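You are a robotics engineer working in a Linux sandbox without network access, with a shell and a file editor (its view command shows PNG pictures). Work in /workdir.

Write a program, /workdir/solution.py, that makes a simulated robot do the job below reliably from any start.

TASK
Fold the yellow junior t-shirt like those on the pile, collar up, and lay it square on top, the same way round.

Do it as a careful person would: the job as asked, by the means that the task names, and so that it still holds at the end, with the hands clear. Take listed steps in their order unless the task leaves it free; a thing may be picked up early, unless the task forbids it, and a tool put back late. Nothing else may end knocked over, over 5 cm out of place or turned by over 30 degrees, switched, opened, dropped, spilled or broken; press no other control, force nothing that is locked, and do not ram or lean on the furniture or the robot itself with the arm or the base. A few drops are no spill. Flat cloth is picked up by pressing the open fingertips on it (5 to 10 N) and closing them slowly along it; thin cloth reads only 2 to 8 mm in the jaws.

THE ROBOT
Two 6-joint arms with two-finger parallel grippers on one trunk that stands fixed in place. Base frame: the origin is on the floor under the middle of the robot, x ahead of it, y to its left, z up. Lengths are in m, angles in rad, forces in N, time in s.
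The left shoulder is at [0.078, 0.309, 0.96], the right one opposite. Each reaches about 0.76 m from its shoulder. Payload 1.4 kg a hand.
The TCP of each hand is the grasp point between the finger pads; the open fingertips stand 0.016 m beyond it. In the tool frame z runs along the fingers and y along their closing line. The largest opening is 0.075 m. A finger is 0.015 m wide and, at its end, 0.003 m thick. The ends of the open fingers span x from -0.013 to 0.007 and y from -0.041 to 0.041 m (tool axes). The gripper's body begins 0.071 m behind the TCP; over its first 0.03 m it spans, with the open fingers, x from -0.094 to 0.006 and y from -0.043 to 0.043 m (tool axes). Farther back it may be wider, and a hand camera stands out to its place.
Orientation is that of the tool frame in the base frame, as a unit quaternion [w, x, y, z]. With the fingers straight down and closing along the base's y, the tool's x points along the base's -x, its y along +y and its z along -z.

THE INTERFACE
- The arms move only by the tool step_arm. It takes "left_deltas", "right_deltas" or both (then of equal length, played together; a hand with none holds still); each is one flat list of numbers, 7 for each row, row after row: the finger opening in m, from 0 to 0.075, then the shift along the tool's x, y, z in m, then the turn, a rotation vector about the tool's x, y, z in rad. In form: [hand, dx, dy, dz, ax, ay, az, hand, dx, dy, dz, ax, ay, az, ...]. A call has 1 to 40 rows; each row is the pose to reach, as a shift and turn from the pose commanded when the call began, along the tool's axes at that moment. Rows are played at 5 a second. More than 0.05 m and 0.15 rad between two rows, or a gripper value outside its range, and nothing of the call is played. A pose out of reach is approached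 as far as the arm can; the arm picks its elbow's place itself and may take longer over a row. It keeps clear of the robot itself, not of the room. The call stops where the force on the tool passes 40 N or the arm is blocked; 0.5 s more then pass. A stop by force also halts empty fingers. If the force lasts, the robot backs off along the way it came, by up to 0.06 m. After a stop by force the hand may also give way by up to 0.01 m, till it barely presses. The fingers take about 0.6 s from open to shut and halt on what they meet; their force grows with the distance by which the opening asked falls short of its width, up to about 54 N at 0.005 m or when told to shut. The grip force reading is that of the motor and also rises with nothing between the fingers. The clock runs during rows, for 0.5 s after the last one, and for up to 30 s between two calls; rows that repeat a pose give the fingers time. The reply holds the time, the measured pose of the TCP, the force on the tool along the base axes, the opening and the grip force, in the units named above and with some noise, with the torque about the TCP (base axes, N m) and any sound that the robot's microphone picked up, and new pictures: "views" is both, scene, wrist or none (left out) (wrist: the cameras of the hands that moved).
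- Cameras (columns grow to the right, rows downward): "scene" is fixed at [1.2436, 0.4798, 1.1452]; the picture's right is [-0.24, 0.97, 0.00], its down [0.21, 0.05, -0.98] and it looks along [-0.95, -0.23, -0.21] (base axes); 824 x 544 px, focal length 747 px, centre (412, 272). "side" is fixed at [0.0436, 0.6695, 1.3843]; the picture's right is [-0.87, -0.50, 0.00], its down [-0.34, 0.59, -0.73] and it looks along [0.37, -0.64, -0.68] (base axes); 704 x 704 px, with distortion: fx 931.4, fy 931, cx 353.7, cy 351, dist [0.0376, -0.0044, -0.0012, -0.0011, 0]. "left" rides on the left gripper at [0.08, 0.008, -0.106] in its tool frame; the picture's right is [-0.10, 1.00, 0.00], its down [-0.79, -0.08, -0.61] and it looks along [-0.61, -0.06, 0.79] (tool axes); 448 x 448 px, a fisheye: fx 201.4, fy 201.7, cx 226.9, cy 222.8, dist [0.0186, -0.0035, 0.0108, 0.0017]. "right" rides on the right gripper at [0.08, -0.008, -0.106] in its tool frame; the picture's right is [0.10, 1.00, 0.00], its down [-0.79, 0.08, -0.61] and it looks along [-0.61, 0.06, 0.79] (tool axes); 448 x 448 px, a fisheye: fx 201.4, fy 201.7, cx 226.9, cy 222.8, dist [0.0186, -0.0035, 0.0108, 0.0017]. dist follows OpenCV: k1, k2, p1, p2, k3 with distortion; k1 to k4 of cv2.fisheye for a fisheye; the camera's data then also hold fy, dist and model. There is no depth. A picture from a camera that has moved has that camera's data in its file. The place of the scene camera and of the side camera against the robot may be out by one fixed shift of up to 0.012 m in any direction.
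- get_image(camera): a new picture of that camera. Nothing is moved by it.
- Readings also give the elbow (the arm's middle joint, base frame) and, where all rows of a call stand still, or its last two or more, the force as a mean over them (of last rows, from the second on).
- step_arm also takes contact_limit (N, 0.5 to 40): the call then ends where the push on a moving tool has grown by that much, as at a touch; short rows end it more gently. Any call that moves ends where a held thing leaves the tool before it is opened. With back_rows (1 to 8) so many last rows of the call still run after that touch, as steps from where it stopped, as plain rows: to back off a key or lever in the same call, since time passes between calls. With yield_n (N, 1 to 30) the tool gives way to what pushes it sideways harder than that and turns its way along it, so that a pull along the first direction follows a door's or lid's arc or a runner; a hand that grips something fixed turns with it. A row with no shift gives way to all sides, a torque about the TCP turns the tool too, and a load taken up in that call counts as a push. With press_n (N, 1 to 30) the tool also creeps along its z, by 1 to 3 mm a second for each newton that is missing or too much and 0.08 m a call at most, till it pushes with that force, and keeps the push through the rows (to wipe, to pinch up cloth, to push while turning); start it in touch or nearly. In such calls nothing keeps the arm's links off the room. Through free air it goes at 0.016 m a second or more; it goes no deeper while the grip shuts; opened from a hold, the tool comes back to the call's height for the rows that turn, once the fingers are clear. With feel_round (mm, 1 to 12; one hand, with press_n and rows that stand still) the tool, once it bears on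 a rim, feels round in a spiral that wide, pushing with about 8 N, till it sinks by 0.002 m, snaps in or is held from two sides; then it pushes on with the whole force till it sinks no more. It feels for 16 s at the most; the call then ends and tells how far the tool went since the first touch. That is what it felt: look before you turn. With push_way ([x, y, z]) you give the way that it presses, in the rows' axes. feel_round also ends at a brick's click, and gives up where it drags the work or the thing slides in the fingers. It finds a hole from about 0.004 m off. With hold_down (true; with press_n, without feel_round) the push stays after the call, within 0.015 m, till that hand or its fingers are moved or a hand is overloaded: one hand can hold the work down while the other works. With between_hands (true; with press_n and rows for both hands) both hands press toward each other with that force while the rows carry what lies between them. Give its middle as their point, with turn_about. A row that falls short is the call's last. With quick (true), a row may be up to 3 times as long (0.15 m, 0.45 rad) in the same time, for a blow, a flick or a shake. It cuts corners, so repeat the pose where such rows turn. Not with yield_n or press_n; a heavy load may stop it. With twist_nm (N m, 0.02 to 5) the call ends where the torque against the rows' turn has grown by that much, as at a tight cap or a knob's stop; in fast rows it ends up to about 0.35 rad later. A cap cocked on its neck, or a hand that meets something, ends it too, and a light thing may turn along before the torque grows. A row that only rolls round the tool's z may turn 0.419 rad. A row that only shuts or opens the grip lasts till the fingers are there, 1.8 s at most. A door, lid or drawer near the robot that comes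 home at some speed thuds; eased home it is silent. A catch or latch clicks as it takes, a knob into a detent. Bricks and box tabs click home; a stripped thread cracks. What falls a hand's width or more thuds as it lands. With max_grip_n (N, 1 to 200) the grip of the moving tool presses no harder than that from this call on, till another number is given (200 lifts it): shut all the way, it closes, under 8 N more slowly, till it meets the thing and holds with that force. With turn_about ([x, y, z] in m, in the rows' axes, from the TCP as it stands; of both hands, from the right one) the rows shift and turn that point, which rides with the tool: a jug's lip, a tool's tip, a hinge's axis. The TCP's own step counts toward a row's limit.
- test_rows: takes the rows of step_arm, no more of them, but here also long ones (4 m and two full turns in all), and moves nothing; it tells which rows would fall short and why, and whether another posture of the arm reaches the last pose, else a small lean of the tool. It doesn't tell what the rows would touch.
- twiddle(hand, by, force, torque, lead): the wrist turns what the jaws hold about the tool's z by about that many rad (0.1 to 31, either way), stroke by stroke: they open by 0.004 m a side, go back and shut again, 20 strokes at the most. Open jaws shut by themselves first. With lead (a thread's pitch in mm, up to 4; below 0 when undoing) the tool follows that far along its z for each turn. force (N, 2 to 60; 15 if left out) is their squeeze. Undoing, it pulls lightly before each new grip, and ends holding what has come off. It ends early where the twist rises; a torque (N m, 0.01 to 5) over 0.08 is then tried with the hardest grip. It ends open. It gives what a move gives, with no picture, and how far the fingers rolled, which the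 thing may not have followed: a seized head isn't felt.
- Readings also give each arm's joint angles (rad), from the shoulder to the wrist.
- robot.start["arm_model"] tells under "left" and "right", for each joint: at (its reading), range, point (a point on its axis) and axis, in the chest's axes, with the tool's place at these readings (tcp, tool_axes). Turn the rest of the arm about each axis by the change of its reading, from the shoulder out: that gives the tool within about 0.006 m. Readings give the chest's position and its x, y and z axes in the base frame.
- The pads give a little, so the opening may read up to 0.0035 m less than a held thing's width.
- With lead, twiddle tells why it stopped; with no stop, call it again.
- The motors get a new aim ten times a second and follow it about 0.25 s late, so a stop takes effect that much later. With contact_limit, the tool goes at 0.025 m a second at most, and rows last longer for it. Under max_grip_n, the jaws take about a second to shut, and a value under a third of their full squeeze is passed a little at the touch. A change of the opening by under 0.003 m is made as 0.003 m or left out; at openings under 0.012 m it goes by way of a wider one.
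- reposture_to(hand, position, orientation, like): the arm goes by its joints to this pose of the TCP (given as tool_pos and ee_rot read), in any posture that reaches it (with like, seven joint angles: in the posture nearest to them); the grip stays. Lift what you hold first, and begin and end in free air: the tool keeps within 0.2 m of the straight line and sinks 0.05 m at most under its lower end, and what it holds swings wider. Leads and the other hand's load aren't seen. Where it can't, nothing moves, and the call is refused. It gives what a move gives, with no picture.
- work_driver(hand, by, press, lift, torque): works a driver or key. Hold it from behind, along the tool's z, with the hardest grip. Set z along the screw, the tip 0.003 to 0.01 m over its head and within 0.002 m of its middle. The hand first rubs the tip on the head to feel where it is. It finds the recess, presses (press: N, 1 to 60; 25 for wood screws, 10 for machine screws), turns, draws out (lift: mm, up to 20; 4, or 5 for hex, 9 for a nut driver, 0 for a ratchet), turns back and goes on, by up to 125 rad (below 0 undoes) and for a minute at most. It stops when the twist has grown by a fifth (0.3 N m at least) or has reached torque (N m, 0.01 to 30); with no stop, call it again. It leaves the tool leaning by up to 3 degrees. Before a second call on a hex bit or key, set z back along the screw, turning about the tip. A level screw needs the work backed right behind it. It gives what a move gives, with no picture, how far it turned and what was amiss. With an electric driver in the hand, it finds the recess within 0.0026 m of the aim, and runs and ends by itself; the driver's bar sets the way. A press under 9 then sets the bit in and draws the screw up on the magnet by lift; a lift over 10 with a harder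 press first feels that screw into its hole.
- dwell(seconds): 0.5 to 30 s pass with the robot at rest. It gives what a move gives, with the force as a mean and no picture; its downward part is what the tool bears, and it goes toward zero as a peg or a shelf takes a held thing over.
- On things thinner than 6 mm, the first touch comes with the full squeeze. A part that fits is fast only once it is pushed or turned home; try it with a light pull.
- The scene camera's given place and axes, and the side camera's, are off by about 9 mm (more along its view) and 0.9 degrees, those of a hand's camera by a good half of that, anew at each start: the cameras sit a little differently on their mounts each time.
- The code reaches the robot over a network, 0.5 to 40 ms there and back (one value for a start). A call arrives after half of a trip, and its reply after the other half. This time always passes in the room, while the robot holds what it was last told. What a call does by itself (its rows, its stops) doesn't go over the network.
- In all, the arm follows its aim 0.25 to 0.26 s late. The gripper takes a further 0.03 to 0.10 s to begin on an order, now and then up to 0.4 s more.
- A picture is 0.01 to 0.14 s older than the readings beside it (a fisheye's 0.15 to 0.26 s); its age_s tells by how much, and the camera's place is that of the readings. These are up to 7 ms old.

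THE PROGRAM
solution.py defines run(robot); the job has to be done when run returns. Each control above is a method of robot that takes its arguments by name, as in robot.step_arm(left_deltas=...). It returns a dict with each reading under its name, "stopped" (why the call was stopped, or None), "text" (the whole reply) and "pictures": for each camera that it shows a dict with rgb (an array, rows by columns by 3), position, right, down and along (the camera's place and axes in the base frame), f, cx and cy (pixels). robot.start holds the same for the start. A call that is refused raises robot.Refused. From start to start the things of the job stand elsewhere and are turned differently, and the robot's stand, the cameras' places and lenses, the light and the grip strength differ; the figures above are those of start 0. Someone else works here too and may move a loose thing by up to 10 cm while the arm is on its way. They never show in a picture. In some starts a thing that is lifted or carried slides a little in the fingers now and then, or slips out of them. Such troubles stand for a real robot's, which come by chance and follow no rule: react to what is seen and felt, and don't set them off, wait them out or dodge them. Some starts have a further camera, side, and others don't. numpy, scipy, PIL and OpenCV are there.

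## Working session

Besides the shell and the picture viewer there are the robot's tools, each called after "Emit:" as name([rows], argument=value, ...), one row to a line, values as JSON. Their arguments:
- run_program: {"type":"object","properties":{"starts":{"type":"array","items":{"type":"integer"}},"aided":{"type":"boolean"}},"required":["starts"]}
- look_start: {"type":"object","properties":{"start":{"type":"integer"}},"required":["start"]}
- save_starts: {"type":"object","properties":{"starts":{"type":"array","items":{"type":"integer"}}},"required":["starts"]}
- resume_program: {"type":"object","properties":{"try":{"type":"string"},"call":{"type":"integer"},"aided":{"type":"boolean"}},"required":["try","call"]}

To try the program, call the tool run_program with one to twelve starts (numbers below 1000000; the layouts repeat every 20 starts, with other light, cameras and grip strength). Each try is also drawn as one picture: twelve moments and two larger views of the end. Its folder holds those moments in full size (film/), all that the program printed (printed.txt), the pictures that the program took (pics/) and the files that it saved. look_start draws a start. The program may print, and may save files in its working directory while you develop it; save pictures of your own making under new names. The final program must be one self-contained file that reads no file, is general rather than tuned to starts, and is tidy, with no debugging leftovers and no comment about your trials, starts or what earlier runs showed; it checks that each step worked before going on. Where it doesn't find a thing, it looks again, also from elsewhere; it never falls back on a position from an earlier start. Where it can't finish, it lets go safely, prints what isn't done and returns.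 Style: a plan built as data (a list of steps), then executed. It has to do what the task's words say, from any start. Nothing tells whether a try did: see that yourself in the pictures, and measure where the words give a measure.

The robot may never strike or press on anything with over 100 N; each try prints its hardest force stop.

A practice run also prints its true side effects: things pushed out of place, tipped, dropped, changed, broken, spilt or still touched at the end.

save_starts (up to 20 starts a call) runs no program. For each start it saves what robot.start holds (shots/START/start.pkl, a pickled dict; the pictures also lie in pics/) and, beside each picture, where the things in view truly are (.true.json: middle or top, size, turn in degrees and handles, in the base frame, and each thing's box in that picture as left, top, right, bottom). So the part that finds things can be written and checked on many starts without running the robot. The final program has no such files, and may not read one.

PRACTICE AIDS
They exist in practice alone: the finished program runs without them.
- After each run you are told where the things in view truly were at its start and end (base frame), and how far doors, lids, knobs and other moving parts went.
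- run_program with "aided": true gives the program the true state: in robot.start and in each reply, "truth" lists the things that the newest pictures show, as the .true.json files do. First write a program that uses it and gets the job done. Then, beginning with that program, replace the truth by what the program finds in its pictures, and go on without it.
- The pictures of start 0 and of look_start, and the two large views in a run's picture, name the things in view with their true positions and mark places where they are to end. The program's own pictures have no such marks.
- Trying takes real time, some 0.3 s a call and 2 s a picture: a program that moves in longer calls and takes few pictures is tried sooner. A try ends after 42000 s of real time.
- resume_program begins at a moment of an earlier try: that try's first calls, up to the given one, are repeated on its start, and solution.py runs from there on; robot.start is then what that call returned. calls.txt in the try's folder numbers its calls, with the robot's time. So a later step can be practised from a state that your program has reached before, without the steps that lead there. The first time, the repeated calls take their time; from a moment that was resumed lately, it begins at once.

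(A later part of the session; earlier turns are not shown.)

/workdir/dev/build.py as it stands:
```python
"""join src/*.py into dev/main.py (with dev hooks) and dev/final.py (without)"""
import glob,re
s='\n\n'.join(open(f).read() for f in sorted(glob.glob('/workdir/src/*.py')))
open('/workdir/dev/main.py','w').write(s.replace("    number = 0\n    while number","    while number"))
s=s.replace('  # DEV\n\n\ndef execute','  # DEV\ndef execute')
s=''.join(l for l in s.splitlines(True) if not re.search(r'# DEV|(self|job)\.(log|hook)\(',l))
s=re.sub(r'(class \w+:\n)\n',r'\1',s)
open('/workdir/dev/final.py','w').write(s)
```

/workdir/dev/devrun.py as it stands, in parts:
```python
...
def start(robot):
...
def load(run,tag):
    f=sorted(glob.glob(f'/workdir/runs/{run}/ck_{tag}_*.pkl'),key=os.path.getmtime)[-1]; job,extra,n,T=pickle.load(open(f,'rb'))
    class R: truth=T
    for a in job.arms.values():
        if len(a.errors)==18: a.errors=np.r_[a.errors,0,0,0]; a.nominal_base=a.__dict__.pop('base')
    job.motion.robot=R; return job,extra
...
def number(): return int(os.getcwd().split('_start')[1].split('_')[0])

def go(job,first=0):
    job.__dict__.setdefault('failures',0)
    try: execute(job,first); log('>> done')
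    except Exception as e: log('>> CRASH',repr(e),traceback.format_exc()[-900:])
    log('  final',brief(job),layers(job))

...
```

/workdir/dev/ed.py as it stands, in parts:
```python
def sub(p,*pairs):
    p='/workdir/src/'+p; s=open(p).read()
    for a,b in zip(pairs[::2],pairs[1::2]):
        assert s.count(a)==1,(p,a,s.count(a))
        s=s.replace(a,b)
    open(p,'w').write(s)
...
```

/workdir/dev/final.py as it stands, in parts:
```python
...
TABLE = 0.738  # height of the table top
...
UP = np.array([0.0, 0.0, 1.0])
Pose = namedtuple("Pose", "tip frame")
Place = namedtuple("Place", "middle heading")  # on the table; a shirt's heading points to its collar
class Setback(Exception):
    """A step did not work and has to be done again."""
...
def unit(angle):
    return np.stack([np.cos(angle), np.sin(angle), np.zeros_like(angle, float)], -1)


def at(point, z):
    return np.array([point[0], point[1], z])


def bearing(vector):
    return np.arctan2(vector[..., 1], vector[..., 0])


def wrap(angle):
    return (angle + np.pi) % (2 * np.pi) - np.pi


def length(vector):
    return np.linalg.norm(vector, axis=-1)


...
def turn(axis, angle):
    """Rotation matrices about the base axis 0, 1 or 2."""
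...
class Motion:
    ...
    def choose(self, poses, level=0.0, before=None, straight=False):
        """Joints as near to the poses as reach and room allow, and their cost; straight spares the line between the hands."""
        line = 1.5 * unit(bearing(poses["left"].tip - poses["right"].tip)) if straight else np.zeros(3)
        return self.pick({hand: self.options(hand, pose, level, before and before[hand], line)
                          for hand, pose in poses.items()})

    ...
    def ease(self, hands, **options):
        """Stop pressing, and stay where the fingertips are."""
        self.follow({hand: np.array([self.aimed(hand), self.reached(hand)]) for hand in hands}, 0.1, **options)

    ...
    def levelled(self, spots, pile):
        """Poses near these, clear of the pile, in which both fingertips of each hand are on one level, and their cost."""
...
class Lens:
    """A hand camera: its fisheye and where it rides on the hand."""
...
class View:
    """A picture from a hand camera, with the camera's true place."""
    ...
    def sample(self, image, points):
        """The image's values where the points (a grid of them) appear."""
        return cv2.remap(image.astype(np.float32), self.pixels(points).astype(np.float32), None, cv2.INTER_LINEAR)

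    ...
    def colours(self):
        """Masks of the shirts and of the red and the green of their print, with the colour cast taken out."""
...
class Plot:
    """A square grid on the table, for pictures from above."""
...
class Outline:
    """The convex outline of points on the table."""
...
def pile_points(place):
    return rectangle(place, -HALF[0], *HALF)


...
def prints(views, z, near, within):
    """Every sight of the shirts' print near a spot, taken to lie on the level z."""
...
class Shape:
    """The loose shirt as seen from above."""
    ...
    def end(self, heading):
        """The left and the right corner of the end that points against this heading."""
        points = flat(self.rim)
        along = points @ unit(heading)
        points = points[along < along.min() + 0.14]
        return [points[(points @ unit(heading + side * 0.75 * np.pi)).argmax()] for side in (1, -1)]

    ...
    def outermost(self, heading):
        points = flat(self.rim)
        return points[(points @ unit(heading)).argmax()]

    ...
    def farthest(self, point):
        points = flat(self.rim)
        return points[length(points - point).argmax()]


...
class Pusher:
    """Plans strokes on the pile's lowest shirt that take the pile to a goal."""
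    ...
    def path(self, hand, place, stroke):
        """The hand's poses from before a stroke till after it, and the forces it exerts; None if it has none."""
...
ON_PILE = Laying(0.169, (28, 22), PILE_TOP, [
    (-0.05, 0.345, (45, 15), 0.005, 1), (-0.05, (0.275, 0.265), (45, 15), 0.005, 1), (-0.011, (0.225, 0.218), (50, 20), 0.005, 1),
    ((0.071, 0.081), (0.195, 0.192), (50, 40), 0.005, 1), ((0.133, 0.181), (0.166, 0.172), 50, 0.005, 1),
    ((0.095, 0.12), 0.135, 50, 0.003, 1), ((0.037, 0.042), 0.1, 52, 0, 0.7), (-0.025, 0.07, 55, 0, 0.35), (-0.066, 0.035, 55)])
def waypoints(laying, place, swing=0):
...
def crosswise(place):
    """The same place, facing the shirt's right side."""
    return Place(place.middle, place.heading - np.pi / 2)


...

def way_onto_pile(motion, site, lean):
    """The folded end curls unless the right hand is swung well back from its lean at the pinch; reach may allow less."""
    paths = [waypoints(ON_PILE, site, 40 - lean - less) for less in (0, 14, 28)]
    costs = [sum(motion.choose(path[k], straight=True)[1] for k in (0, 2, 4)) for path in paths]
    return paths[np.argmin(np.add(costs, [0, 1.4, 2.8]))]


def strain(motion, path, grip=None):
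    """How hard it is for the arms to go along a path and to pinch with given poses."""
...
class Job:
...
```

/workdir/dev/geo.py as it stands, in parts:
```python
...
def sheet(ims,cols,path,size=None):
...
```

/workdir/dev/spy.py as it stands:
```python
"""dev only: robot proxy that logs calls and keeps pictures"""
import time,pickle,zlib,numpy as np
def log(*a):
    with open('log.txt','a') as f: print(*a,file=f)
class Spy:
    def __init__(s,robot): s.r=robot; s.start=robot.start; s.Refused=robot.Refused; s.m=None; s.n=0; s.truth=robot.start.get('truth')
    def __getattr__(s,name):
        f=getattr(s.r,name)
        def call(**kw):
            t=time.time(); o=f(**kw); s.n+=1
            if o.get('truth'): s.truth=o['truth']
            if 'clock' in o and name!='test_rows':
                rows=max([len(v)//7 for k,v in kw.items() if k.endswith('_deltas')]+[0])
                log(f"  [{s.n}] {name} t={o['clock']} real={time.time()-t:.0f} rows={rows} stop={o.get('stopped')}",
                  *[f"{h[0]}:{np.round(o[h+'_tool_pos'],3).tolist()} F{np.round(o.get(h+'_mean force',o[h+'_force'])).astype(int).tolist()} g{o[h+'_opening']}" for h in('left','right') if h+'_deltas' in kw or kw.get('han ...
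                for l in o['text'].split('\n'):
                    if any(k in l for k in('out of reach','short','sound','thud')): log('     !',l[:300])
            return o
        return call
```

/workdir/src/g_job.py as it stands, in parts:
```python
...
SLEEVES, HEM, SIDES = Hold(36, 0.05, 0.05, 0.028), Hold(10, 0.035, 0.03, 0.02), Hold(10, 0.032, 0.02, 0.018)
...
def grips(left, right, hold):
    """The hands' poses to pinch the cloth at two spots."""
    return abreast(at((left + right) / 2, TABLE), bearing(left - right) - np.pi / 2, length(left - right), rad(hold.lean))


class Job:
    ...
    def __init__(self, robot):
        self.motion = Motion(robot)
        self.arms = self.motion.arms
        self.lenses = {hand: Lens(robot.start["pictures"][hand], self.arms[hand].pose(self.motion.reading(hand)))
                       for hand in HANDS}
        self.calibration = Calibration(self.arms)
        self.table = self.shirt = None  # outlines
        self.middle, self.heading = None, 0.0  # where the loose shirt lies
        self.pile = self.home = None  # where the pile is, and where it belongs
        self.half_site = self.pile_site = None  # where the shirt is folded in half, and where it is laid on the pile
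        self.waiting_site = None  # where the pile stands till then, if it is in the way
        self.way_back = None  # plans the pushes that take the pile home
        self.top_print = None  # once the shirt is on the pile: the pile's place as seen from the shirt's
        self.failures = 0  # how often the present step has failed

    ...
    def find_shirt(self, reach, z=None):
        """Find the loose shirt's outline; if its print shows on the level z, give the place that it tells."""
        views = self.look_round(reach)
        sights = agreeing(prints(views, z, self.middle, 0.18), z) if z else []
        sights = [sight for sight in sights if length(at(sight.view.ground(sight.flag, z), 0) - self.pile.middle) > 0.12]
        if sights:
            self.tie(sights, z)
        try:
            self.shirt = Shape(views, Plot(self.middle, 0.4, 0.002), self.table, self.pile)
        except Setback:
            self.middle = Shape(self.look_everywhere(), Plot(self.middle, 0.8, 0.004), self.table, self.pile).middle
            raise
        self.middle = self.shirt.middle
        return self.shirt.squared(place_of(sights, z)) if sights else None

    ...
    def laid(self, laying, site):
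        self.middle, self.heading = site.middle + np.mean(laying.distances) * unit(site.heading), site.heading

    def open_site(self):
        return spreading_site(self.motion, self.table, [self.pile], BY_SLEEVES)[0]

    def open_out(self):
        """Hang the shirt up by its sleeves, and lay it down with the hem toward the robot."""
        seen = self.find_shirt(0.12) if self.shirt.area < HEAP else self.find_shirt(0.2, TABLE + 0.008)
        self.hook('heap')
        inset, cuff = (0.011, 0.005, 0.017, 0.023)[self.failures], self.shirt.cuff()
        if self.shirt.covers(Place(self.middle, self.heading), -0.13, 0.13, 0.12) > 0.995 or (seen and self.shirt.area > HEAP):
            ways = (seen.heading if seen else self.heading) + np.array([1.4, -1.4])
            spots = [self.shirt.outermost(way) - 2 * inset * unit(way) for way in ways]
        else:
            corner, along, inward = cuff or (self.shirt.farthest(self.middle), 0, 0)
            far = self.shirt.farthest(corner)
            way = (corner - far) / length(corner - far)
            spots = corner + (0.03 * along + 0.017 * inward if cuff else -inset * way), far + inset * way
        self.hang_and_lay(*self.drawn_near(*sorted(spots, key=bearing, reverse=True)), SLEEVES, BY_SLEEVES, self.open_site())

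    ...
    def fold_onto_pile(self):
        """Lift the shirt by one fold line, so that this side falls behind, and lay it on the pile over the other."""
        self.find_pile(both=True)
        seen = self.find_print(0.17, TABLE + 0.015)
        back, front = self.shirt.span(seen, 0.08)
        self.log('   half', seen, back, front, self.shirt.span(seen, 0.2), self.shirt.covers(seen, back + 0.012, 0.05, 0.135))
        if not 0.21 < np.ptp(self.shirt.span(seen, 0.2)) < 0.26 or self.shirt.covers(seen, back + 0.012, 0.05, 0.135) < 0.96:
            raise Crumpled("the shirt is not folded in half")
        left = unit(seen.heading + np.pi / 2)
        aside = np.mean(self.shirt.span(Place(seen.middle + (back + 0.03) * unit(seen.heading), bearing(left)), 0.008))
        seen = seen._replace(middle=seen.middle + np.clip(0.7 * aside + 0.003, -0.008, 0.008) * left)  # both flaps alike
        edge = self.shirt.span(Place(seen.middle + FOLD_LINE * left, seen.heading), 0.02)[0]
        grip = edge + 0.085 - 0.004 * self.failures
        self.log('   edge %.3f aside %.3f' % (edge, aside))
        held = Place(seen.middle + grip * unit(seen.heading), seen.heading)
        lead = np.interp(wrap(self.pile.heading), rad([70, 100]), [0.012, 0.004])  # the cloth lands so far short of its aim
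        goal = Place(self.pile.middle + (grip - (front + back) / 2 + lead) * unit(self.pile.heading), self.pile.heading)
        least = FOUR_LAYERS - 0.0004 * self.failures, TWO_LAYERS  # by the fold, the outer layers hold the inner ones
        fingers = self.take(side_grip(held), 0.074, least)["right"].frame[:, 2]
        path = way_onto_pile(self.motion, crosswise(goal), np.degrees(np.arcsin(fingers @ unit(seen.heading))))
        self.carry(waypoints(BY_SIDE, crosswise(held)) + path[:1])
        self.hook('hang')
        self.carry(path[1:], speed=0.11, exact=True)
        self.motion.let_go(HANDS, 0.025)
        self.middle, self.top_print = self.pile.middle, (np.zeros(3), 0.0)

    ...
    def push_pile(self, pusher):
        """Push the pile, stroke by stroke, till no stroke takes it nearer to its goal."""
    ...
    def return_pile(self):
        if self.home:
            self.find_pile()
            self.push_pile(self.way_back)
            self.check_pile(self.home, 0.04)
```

View /workdir/v/s.png

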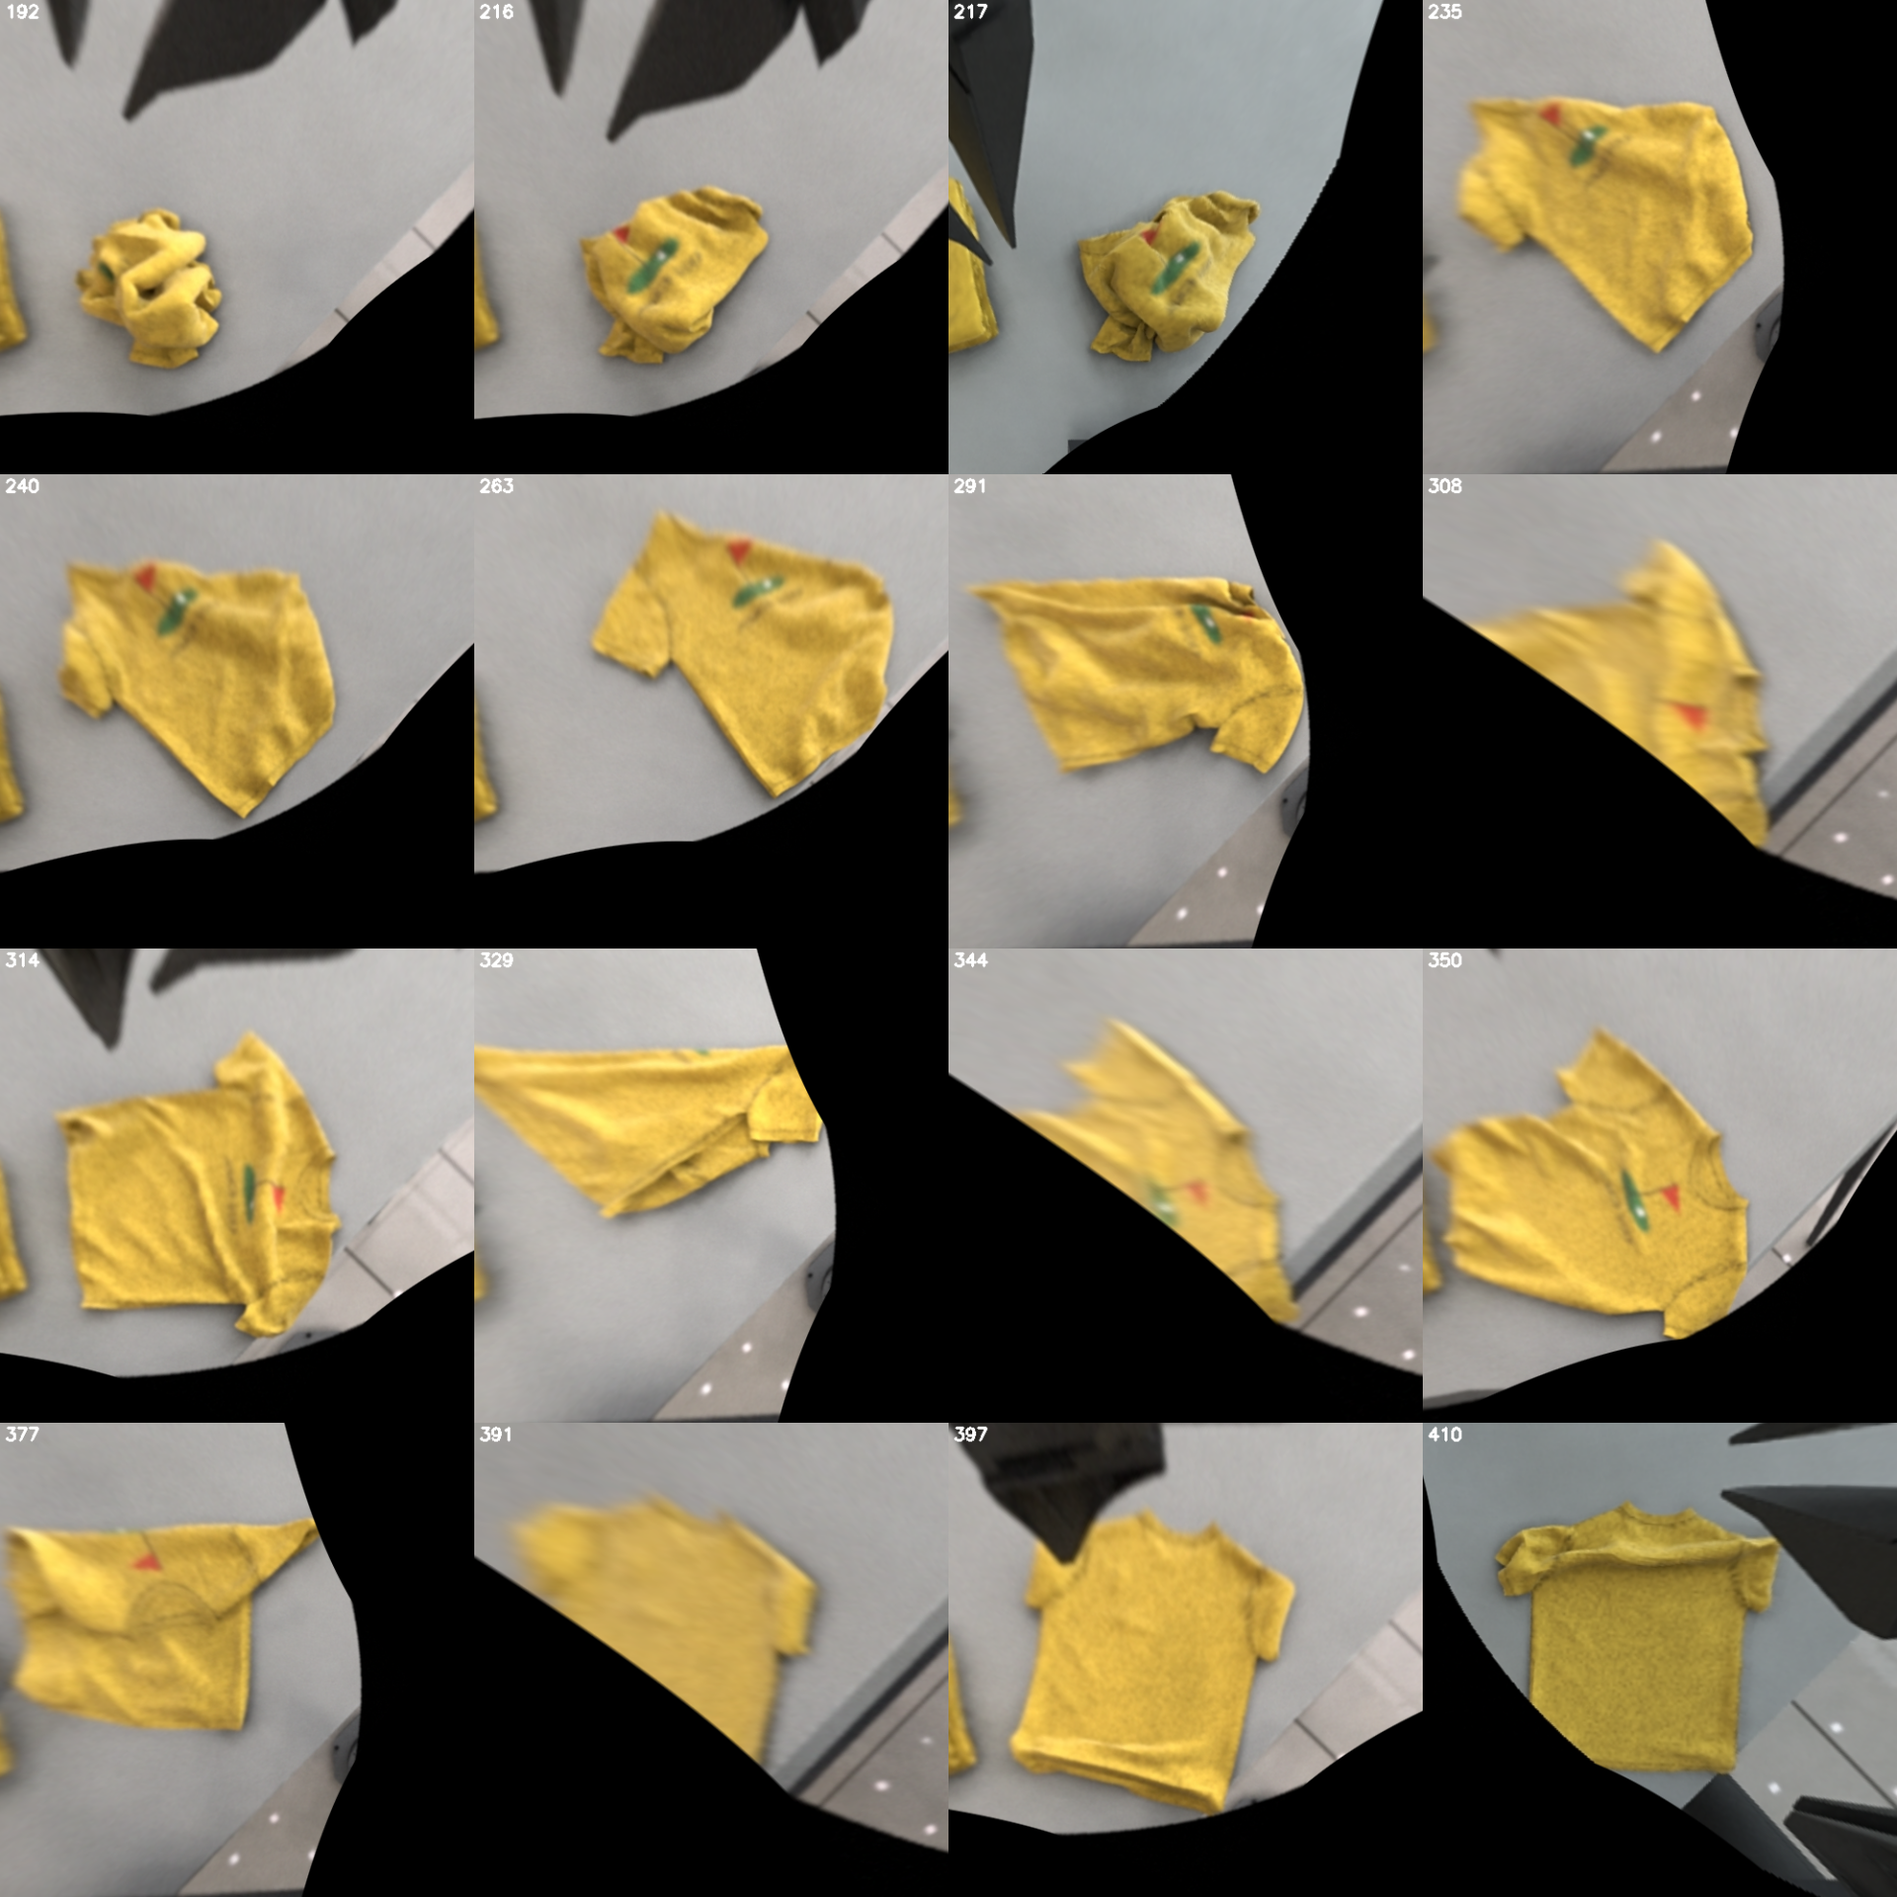

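```bash
cd /workdir/dev; rm -f ../v/s.png; for s in 366 378 464 373; do ls ../runs/128_start$s/pics | grep left.png | sed 's/_left.png//' | tr '\n' ' '; echo; done; K=2 python3 stage.py half 440 128 366 378 464 373 365 369
```

```text
000 001 002 004 005 007 008 010 011 013 014 016 037 039 055 057 058 075 093 110 127 143 144 146 159 161 162 163 164 179 180 181 198 214 230 246 
000 001 002 004 005 007 008 010 011 013 014 016 036 038 056 057 059 077 094 111 128 145 161 178 194 195 196 209 211 212 213 214 225 226 234 235 236 251 266 
000 001 002 004 005 007 008 010 011 013 014 016 040 041 061 062 064 083 104 121 138 154 156 157 171 172 173 175 176 188 189 206 208 215 217 218 233 249 
000 001 002 004 005 007 008 010 011 013 014 016 035 037 053 055 056 076 094 111 112 113 127 129 130 131 132 145 146 161 162 176 178 179 194 210 226 
```

View /workdir/v/s.png

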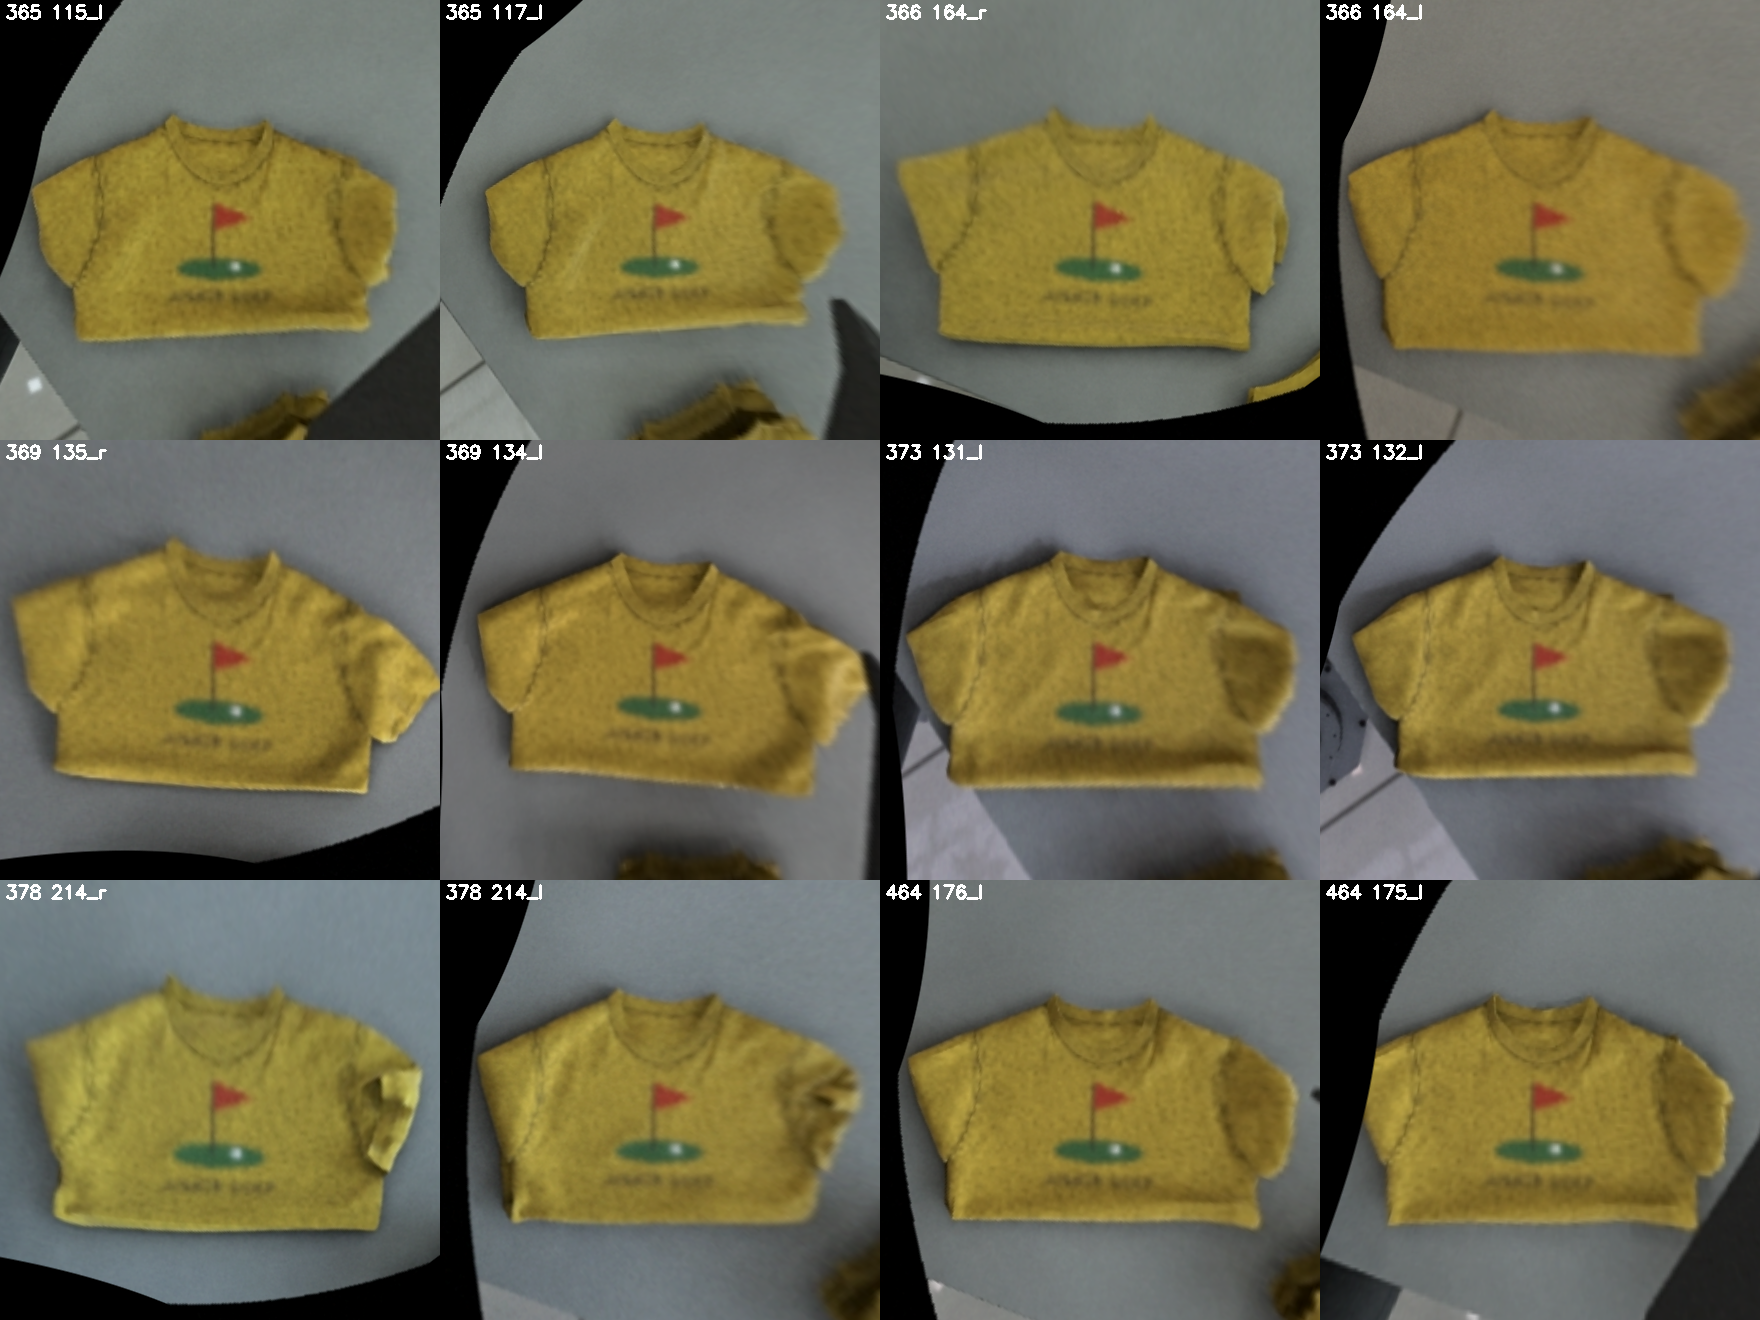

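```bash
cd /workdir; for f in runs/111_*/log.txt runs/124_*/log.txt; do echo $f $(grep -B1 'CK laid' $f | grep -o 'open [0-9.]*' | tr '\n' ' ') final $(grep '  final' $f | grep -o 'open [0-9.]*') $(grep '  final' $f | grep -o 'top [0-9.]*'); done; cd dev; python3 - <<'EOF'
from devrun import *
job,_=load('124_start400','heap'); m=job.motion
for l,r in [((.66,.38),(.25,.24)),((.66,.25),(.27,.2)),((.62,0),(.28,-.05)),((.28,.2),(.62,.1)),((.3,.25),(.6,.15)),((.6,-.05),(.3,-.12))]:
    g=grips(at(l,0),at(r,0),SLEEVES); print(l,r,'%.2f'%m.levelled(g,Outline(pile_points(job.pile)))[1],'%.2f'%m.choose(g)[1], bearing(at(l,0))>bearing(at(r,0)))
EOF
```

```text
runs/111_start420/log.txt open 0.30 open 0.31 open 0.31 final open 0.31 top 0.836
runs/111_start424/log.txt final open 0.86 top 0.773
runs/111_start426/log.txt open 0.33 open 0.34 open 0.34 final open 0.34 top 0.836
runs/111_start429/log.txt open 0.31 open 0.32 final open 0.32 top 0.831
runs/111_start430/log.txt open 0.31 open 0.31 final open 0.31 top 0.837
runs/111_start437/log.txt open 0.30 open 0.31 final open 0.31 top 0.831
runs/111_start438/log.txt final open 0.89 top 0.771
runs/111_start439/log.txt open 0.30 open 0.31 open 0.31 final open 0.31 top 0.843
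runs/111_start440/log.txt open 0.32 open 0.34 open 0.34 final open 0.34 top 0.832
runs/111_start444/log.txt final open 0.87 top 0.77
runs/111_start446/log.txt open 0.34 open 0.35 open 0.36 final open 0.35 top 0.832
runs/111_start460/log.txt open 0.29 open 0.30 open 0.30 final open 0.30 top 0.84
runs/124_start384/log.txt open 0.32 open 0.33 final open 0.33 top 0.836
runs/124_start386/log.txt open 0.31 open 0.32 open 0.32 final open 0.32 top 0.843
runs/124_start400/log.txt open 0.30 open 0.31 open 0.31 final open 0.31 top 0.833
runs/124_start401/log.txt open 0.32 open 0.32 final open 0.32 top 0.831
runs/124_start404/log.txt open 0.33 open 0.33 final open 0.33 top 0.831
runs/124_start405/log.txt open 0.31 open 0.32 open 0.32 final open 0.31 top 0.836
runs/124_start406/log.txt open 0.31 open 0.32 final open 0.32 top 0.835
runs/124_start409/log.txt open 0.31 open 0.32 final open 0.32 top 0.833
runs/124_start410/log.txt open 0.32 open 0.33 final open 0.32 top 0.835
runs/124_start417/log.txt open 0.32 open 0.32 open 0.32 final open 0.32 top 0.836
runs/124_start418/log.txt open 0.32 open 0.32 open 0.32 final open 0.32 top 0.837
runs/124_start419/log.txt open 0.31 open 0.31 open 0.31 final open 0.32 top 0.835
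(0.66, 0.38) (0.25, 0.24) 6.00 11.25 False
(0.66, 0.25) (0.27, 0.2) 5.04 7.02 False
(0.62, 0) (0.28, -0.05) 5.23 1.43 True
(0.28, 0.2) (0.62, 0.1) 7.64 1.55 True
(0.3, 0.25) (0.6, 0.15) 7.68 1.52 True
(0.6, -0.05) (0.3, -0.12) 4.83 1.12 True
```

```bash
cd /workdir/dev; cat > /tmp/e1.py <<'EOF'
from ed import *
sub('g_job.py',
'''        lead = np.interp(wrap(self.pile.heading), rad([70, 100]), [0.012, 0.004])  # the cloth lands so far short of its aim
        goal = Place(self.pile.middle + (grip - (front + back) / 2 + lead) * unit(self.pile.heading), self.pile.heading)
''','''        goal = Place(self.pile.middle + (grip - (front + back) / 2) * unit(self.pile.heading), self.pile.heading)
''',
'''        self.middle, self.heading = None, 0.0  # where the loose shirt lies
''','''        self.middle, self.heading = None, 0.0  # where the loose shirt lies
        self.cuff_way = None  # on which side its cuff was seen, till the shirt is laid anew
''',
'prints(views, z, self.middle, 0.18), z) if z','prints(views, z, self.middle, 0.25), z) if z',
'''        self.middle, self.heading = site.middle + np.mean(laying.distances) * unit(site.heading), site.heading
''','''        self.middle, self.heading = site.middle + np.mean(laying.distances) * unit(site.heading), site.heading
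        self.cuff_way = None
''',
'''    def open_out(self):
''','''    def ends_of_heap(self, inset):
        """A spot on the cuff that sticks out of the heap, even if a pinch has creased it, and one on the opposite end."""
        cuff = self.shirt.cuff()
        if self.cuff_way is None:
            self.cuff_way = bearing((cuff[0] if cuff else self.shirt.farthest(self.middle)) - self.middle)
        if cuff and abs(wrap(bearing(cuff[0] - self.middle) - self.cuff_way)) < 0.6:
            corner, inward = cuff[0], 0.03 * cuff[1] + 0.017 * cuff[2]
        else:
            corner, inward = self.shirt.outermost(self.cuff_way), -0.016 * unit(self.cuff_way)
        far = self.shirt.farthest(corner)
        return corner + inward, far + inset * unit(bearing(corner - far))

    def open_out(self):
''',
'''        inset, cuff = (0.011, 0.005, 0.017, 0.023)[self.failures], self.shirt.cuff()
''','''        inset = (0.011, 0.005, 0.017, 0.023)[self.failures]
''',
'''            corner, along, inward = cuff or (self.shirt.farthest(self.middle), 0, 0)
            far = self.shirt.farthest(corner)
            way = (corner - far) / length(corner - far)
            spots = corner + (0.03 * along + 0.017 * inward if cuff else -inset * way), far + inset * way
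''','''            spots = self.ends_of_heap(inset)
        self.log('   spots', spots, self.cuff_way)
''',
'''            self.push_pile(self.way_back)
''','''            self.push_pile(self.way_back if self.top_print else Pusher(self.arms, self.table, self.home, Pusher.BARE))
''')
sub('f_site.py',
'''def way_onto_pile(motion, site, lean):
    """The folded end curls unless the right hand is swung well back from its lean at the pinch; reach may allow less."""
    paths = [waypoints(ON_PILE, site, 40 - lean - less) for less in (0, 14, 28)]
''','''def way_onto_pile(motion, site, lean):
    """The folded end curls unless the right hand is swung well back from its lean at the pinch; reach may allow less.
    Hands that sweep across the robot's front lay the cloth short of their aim, and further to its right."""
    across = np.interp(wrap(site.heading), rad([-18, 8]), [1, 0])
    site = site._replace(middle=site.middle + (0.007 + 0.006 * across) * unit(site.heading + np.pi / 2))
    stops = [(np.minimum(ahead, (0.94 + 0.06 * across) * np.array(ahead)), *rest) for ahead, *rest in ON_PILE.path]
    paths = [waypoints(ON_PILE._replace(path=stops), site, 40 - lean - less) for less in (0, 14, 28)]
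''')
EOF
PYTHONPATH=.:$PYTHONPATH python3 /tmp/e1.py && python3 build.py && diff final.py final_128.py
cat > t_heap2.py <<'EOF'
from devrun import *
import geo
def view(f):
    c=geo.load(f); v=View.__new__(View); v.rgb=c['rgb']; v.position=np.array(c['position'])
    v.lens=Lens(c,Pose(np.zeros(3),np.eye(3))); v.axes=v.lens.mount.frame; v.clear=v.lens.clear>0; v.yellow,v.red,v.green=v.colours(); return v
job,_=load('124_start400','heap'); job.cuff_way=None; ims=[]
for k,inset in ((['192_left','193_left'],.011),(['216_left','217_left'],.005)):
    V=[view(f'/workdir/runs/128_start380/pics/{x}.png') for x in k]; plot=Plot(np.array([.4,.32,0]),.25,.002)
    job.shirt=Shape(V,plot,job.table,Place(np.array([.4,.68,0]),0.)); job.middle=job.shirt.middle
    S=job.ends_of_heap(inset); print(S,np.degrees(job.cuff_way),job.shirt.cuff())
    im=V[0].sample(V[0].rgb,plot.points+TABLE*UP).astype('u1')
    for s in S: cv2.circle(im,tuple(((s-plot.points[0,0])[1::-1]/.002).astype(int).tolist()),3,(255,0,255),-1)
    ims.append(im[::-1,::-1].copy())
geo.sheet(ims,2,'/workdir/v/s.png',500)
m=job.motion
for h in (65,100):
    s=crosswise(Place(np.array([.45,-.2,0]),rad(h))); print([np.round((p['right'].tip-s.middle)@turn(2,s.heading),3)[:2].tolist() for p in way_onto_pile(m,s,26)])
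EOF
rm -f ../v/s.png; python3 t_heap2.py
```

```text
1271,1276c1271,1272
<     """The folded end curls unless the right hand is swung well back from its lean at the pinch; reach may allow less.
<     Hands that sweep across the robot's front lay the cloth short of their aim, and further to its right."""
<     across = np.interp(wrap(site.heading), rad([-18, 8]), [1, 0])
<     site = site._replace(middle=site.middle + (0.007 + 0.006 * across) * unit(site.heading + np.pi / 2))
<     stops = [(np.minimum(ahead, (0.94 + 0.06 * across) * np.array(ahead)), *rest) for ahead, *rest in ON_PILE.path]
<     paths = [waypoints(ON_PILE._replace(path=stops), site, 40 - lean - less) for less in (0, 14, 28)]
---
>     """The folded end curls unless the right hand is swung well back from its lean at the pinch; reach may allow less."""
>     paths = [waypoints(ON_PILE, site, 40 - lean - less) for less in (0, 14, 28)]
1416d1411
<         self.cuff_way = None  # on which side its cuff was seen, till the shirt is laid anew
1494c1489
<         sights = agreeing(prints(views, z, self.middle, 0.25), z) if z else []
---
>         sights = agreeing(prints(views, z, self.middle, 0.18), z) if z else []
1560d1554
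<         self.cuff_way = None
1565,1576d1558
<     def ends_of_heap(self, inset):
<         """A spot on the cuff that sticks out of the heap, even if a pinch has creased it, and one on the opposite end."""
<         cuff = self.shirt.cuff()
<         if self.cuff_way is None:
<             self.cuff_way = bearing((cuff[0] if cuff else self.shirt.farthest(self.middle)) - self.middle)
<         if cuff and abs(wrap(bearing(cuff[0] - self.middle) - self.cuff_way)) < 0.6:
<             corner, inward = cuff[0], 0.03 * cuff[1] + 0.017 * cuff[2]
<         else:
<             corner, inward = self.shirt.outermost(self.cuff_way), -0.016 * unit(self.cuff_way)
<         far = self.shirt.farthest(corner)
<         return corner + inward, far + inset * unit(bearing(corner - far))
< 
1580c1562
<         inset = (0.011, 0.005, 0.017, 0.023)[self.failures]
---
>         inset, cuff = (0.011, 0.005, 0.017, 0.023)[self.failures], self.shirt.cuff()
1585c1567,1570
<             spots = self.ends_of_heap(inset)
---
>             corner, along, inward = cuff or (self.shirt.farthest(self.middle), 0, 0)
>             far = self.shirt.farthest(corner)
>             way = (corner - far) / length(corner - far)
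>             spots = corner + (0.03 * along + 0.017 * inward if cuff else -inset * way), far + inset * way
1641c1626,1627
<         goal = Place(self.pile.middle + (grip - (front + back) / 2) * unit(self.pile.heading), self.pile.heading)
---
>         lead = np.interp(wrap(self.pile.heading), rad([70, 100]), [0.012, 0.004])  # the cloth lands so far short of its aim
>         goal = Place(self.pile.middle + (grip - (front + back) / 2 + lead) * unit(self.pile.heading), self.pile.heading)
1776c1762
<             self.push_pile(self.way_back if self.top_print else Pusher(self.arms, self.table, self.home, Pusher.BARE))
---
>             self.push_pile(self.way_back)
(array([0.275, 0.357, 0.   ]), array([0.461, 0.332, 0.   ])) 149.8736253953416 [array([0.266, 0.39 , 0.   ]), array([-0.233, -0.972, -0.   ]), array([ 0.972, -0.233,  0.   ])]
(array([0.292, 0.383, 0.   ]), array([0.477, 0.158, 0.   ])) 149.8736253953416 [array([0.44 , 0.412, 0.   ]), array([-0.989, -0.145, -0.   ]), array([ 0.145, -0.989,  0.   ])]
[[-0.05, -0.066], [-0.05, -0.066], [-0.011, -0.066], [0.081, -0.067], [0.181, -0.066], [0.12, -0.069], [0.042, -0.072], [-0.025, -0.072], [-0.066, -0.072]]
[[-0.05, -0.073], [-0.05, -0.073], [-0.011, -0.073], [0.076, -0.072], [0.17, -0.073], [0.113, -0.075], [0.039, -0.077], [-0.025, -0.078], [-0.066, -0.078]]
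```

View /workdir/v/s.png

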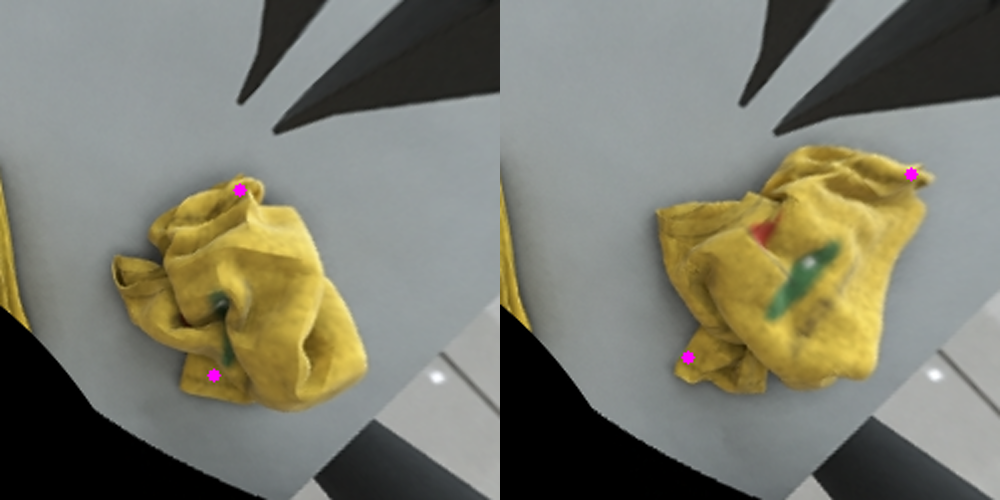

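```bash
cd /workdir/dev; cp -r ../src src_129; cp final.py final_129.py; cat > ../solution.py <<'EOF'
import sys; sys.path.insert(0,'/workdir/dev')
from devrun import *
def run(robot):
    take,left=Job.take,[number() in (520,540,517,503,516,524,526)]
    def take2(s,spots,*a,**k):
        out=take(s,spots,*a,**k)
        if len(spots)==2 and left[0]:
            left[0]=False
            if not s.failures:
                s.motion.ease(out); raise Setback('TEST: pinch treated as missed')
        return out
    Job.take=take2
    job,_=start(robot); go(job)
EOF
```

```text
(no output)
```

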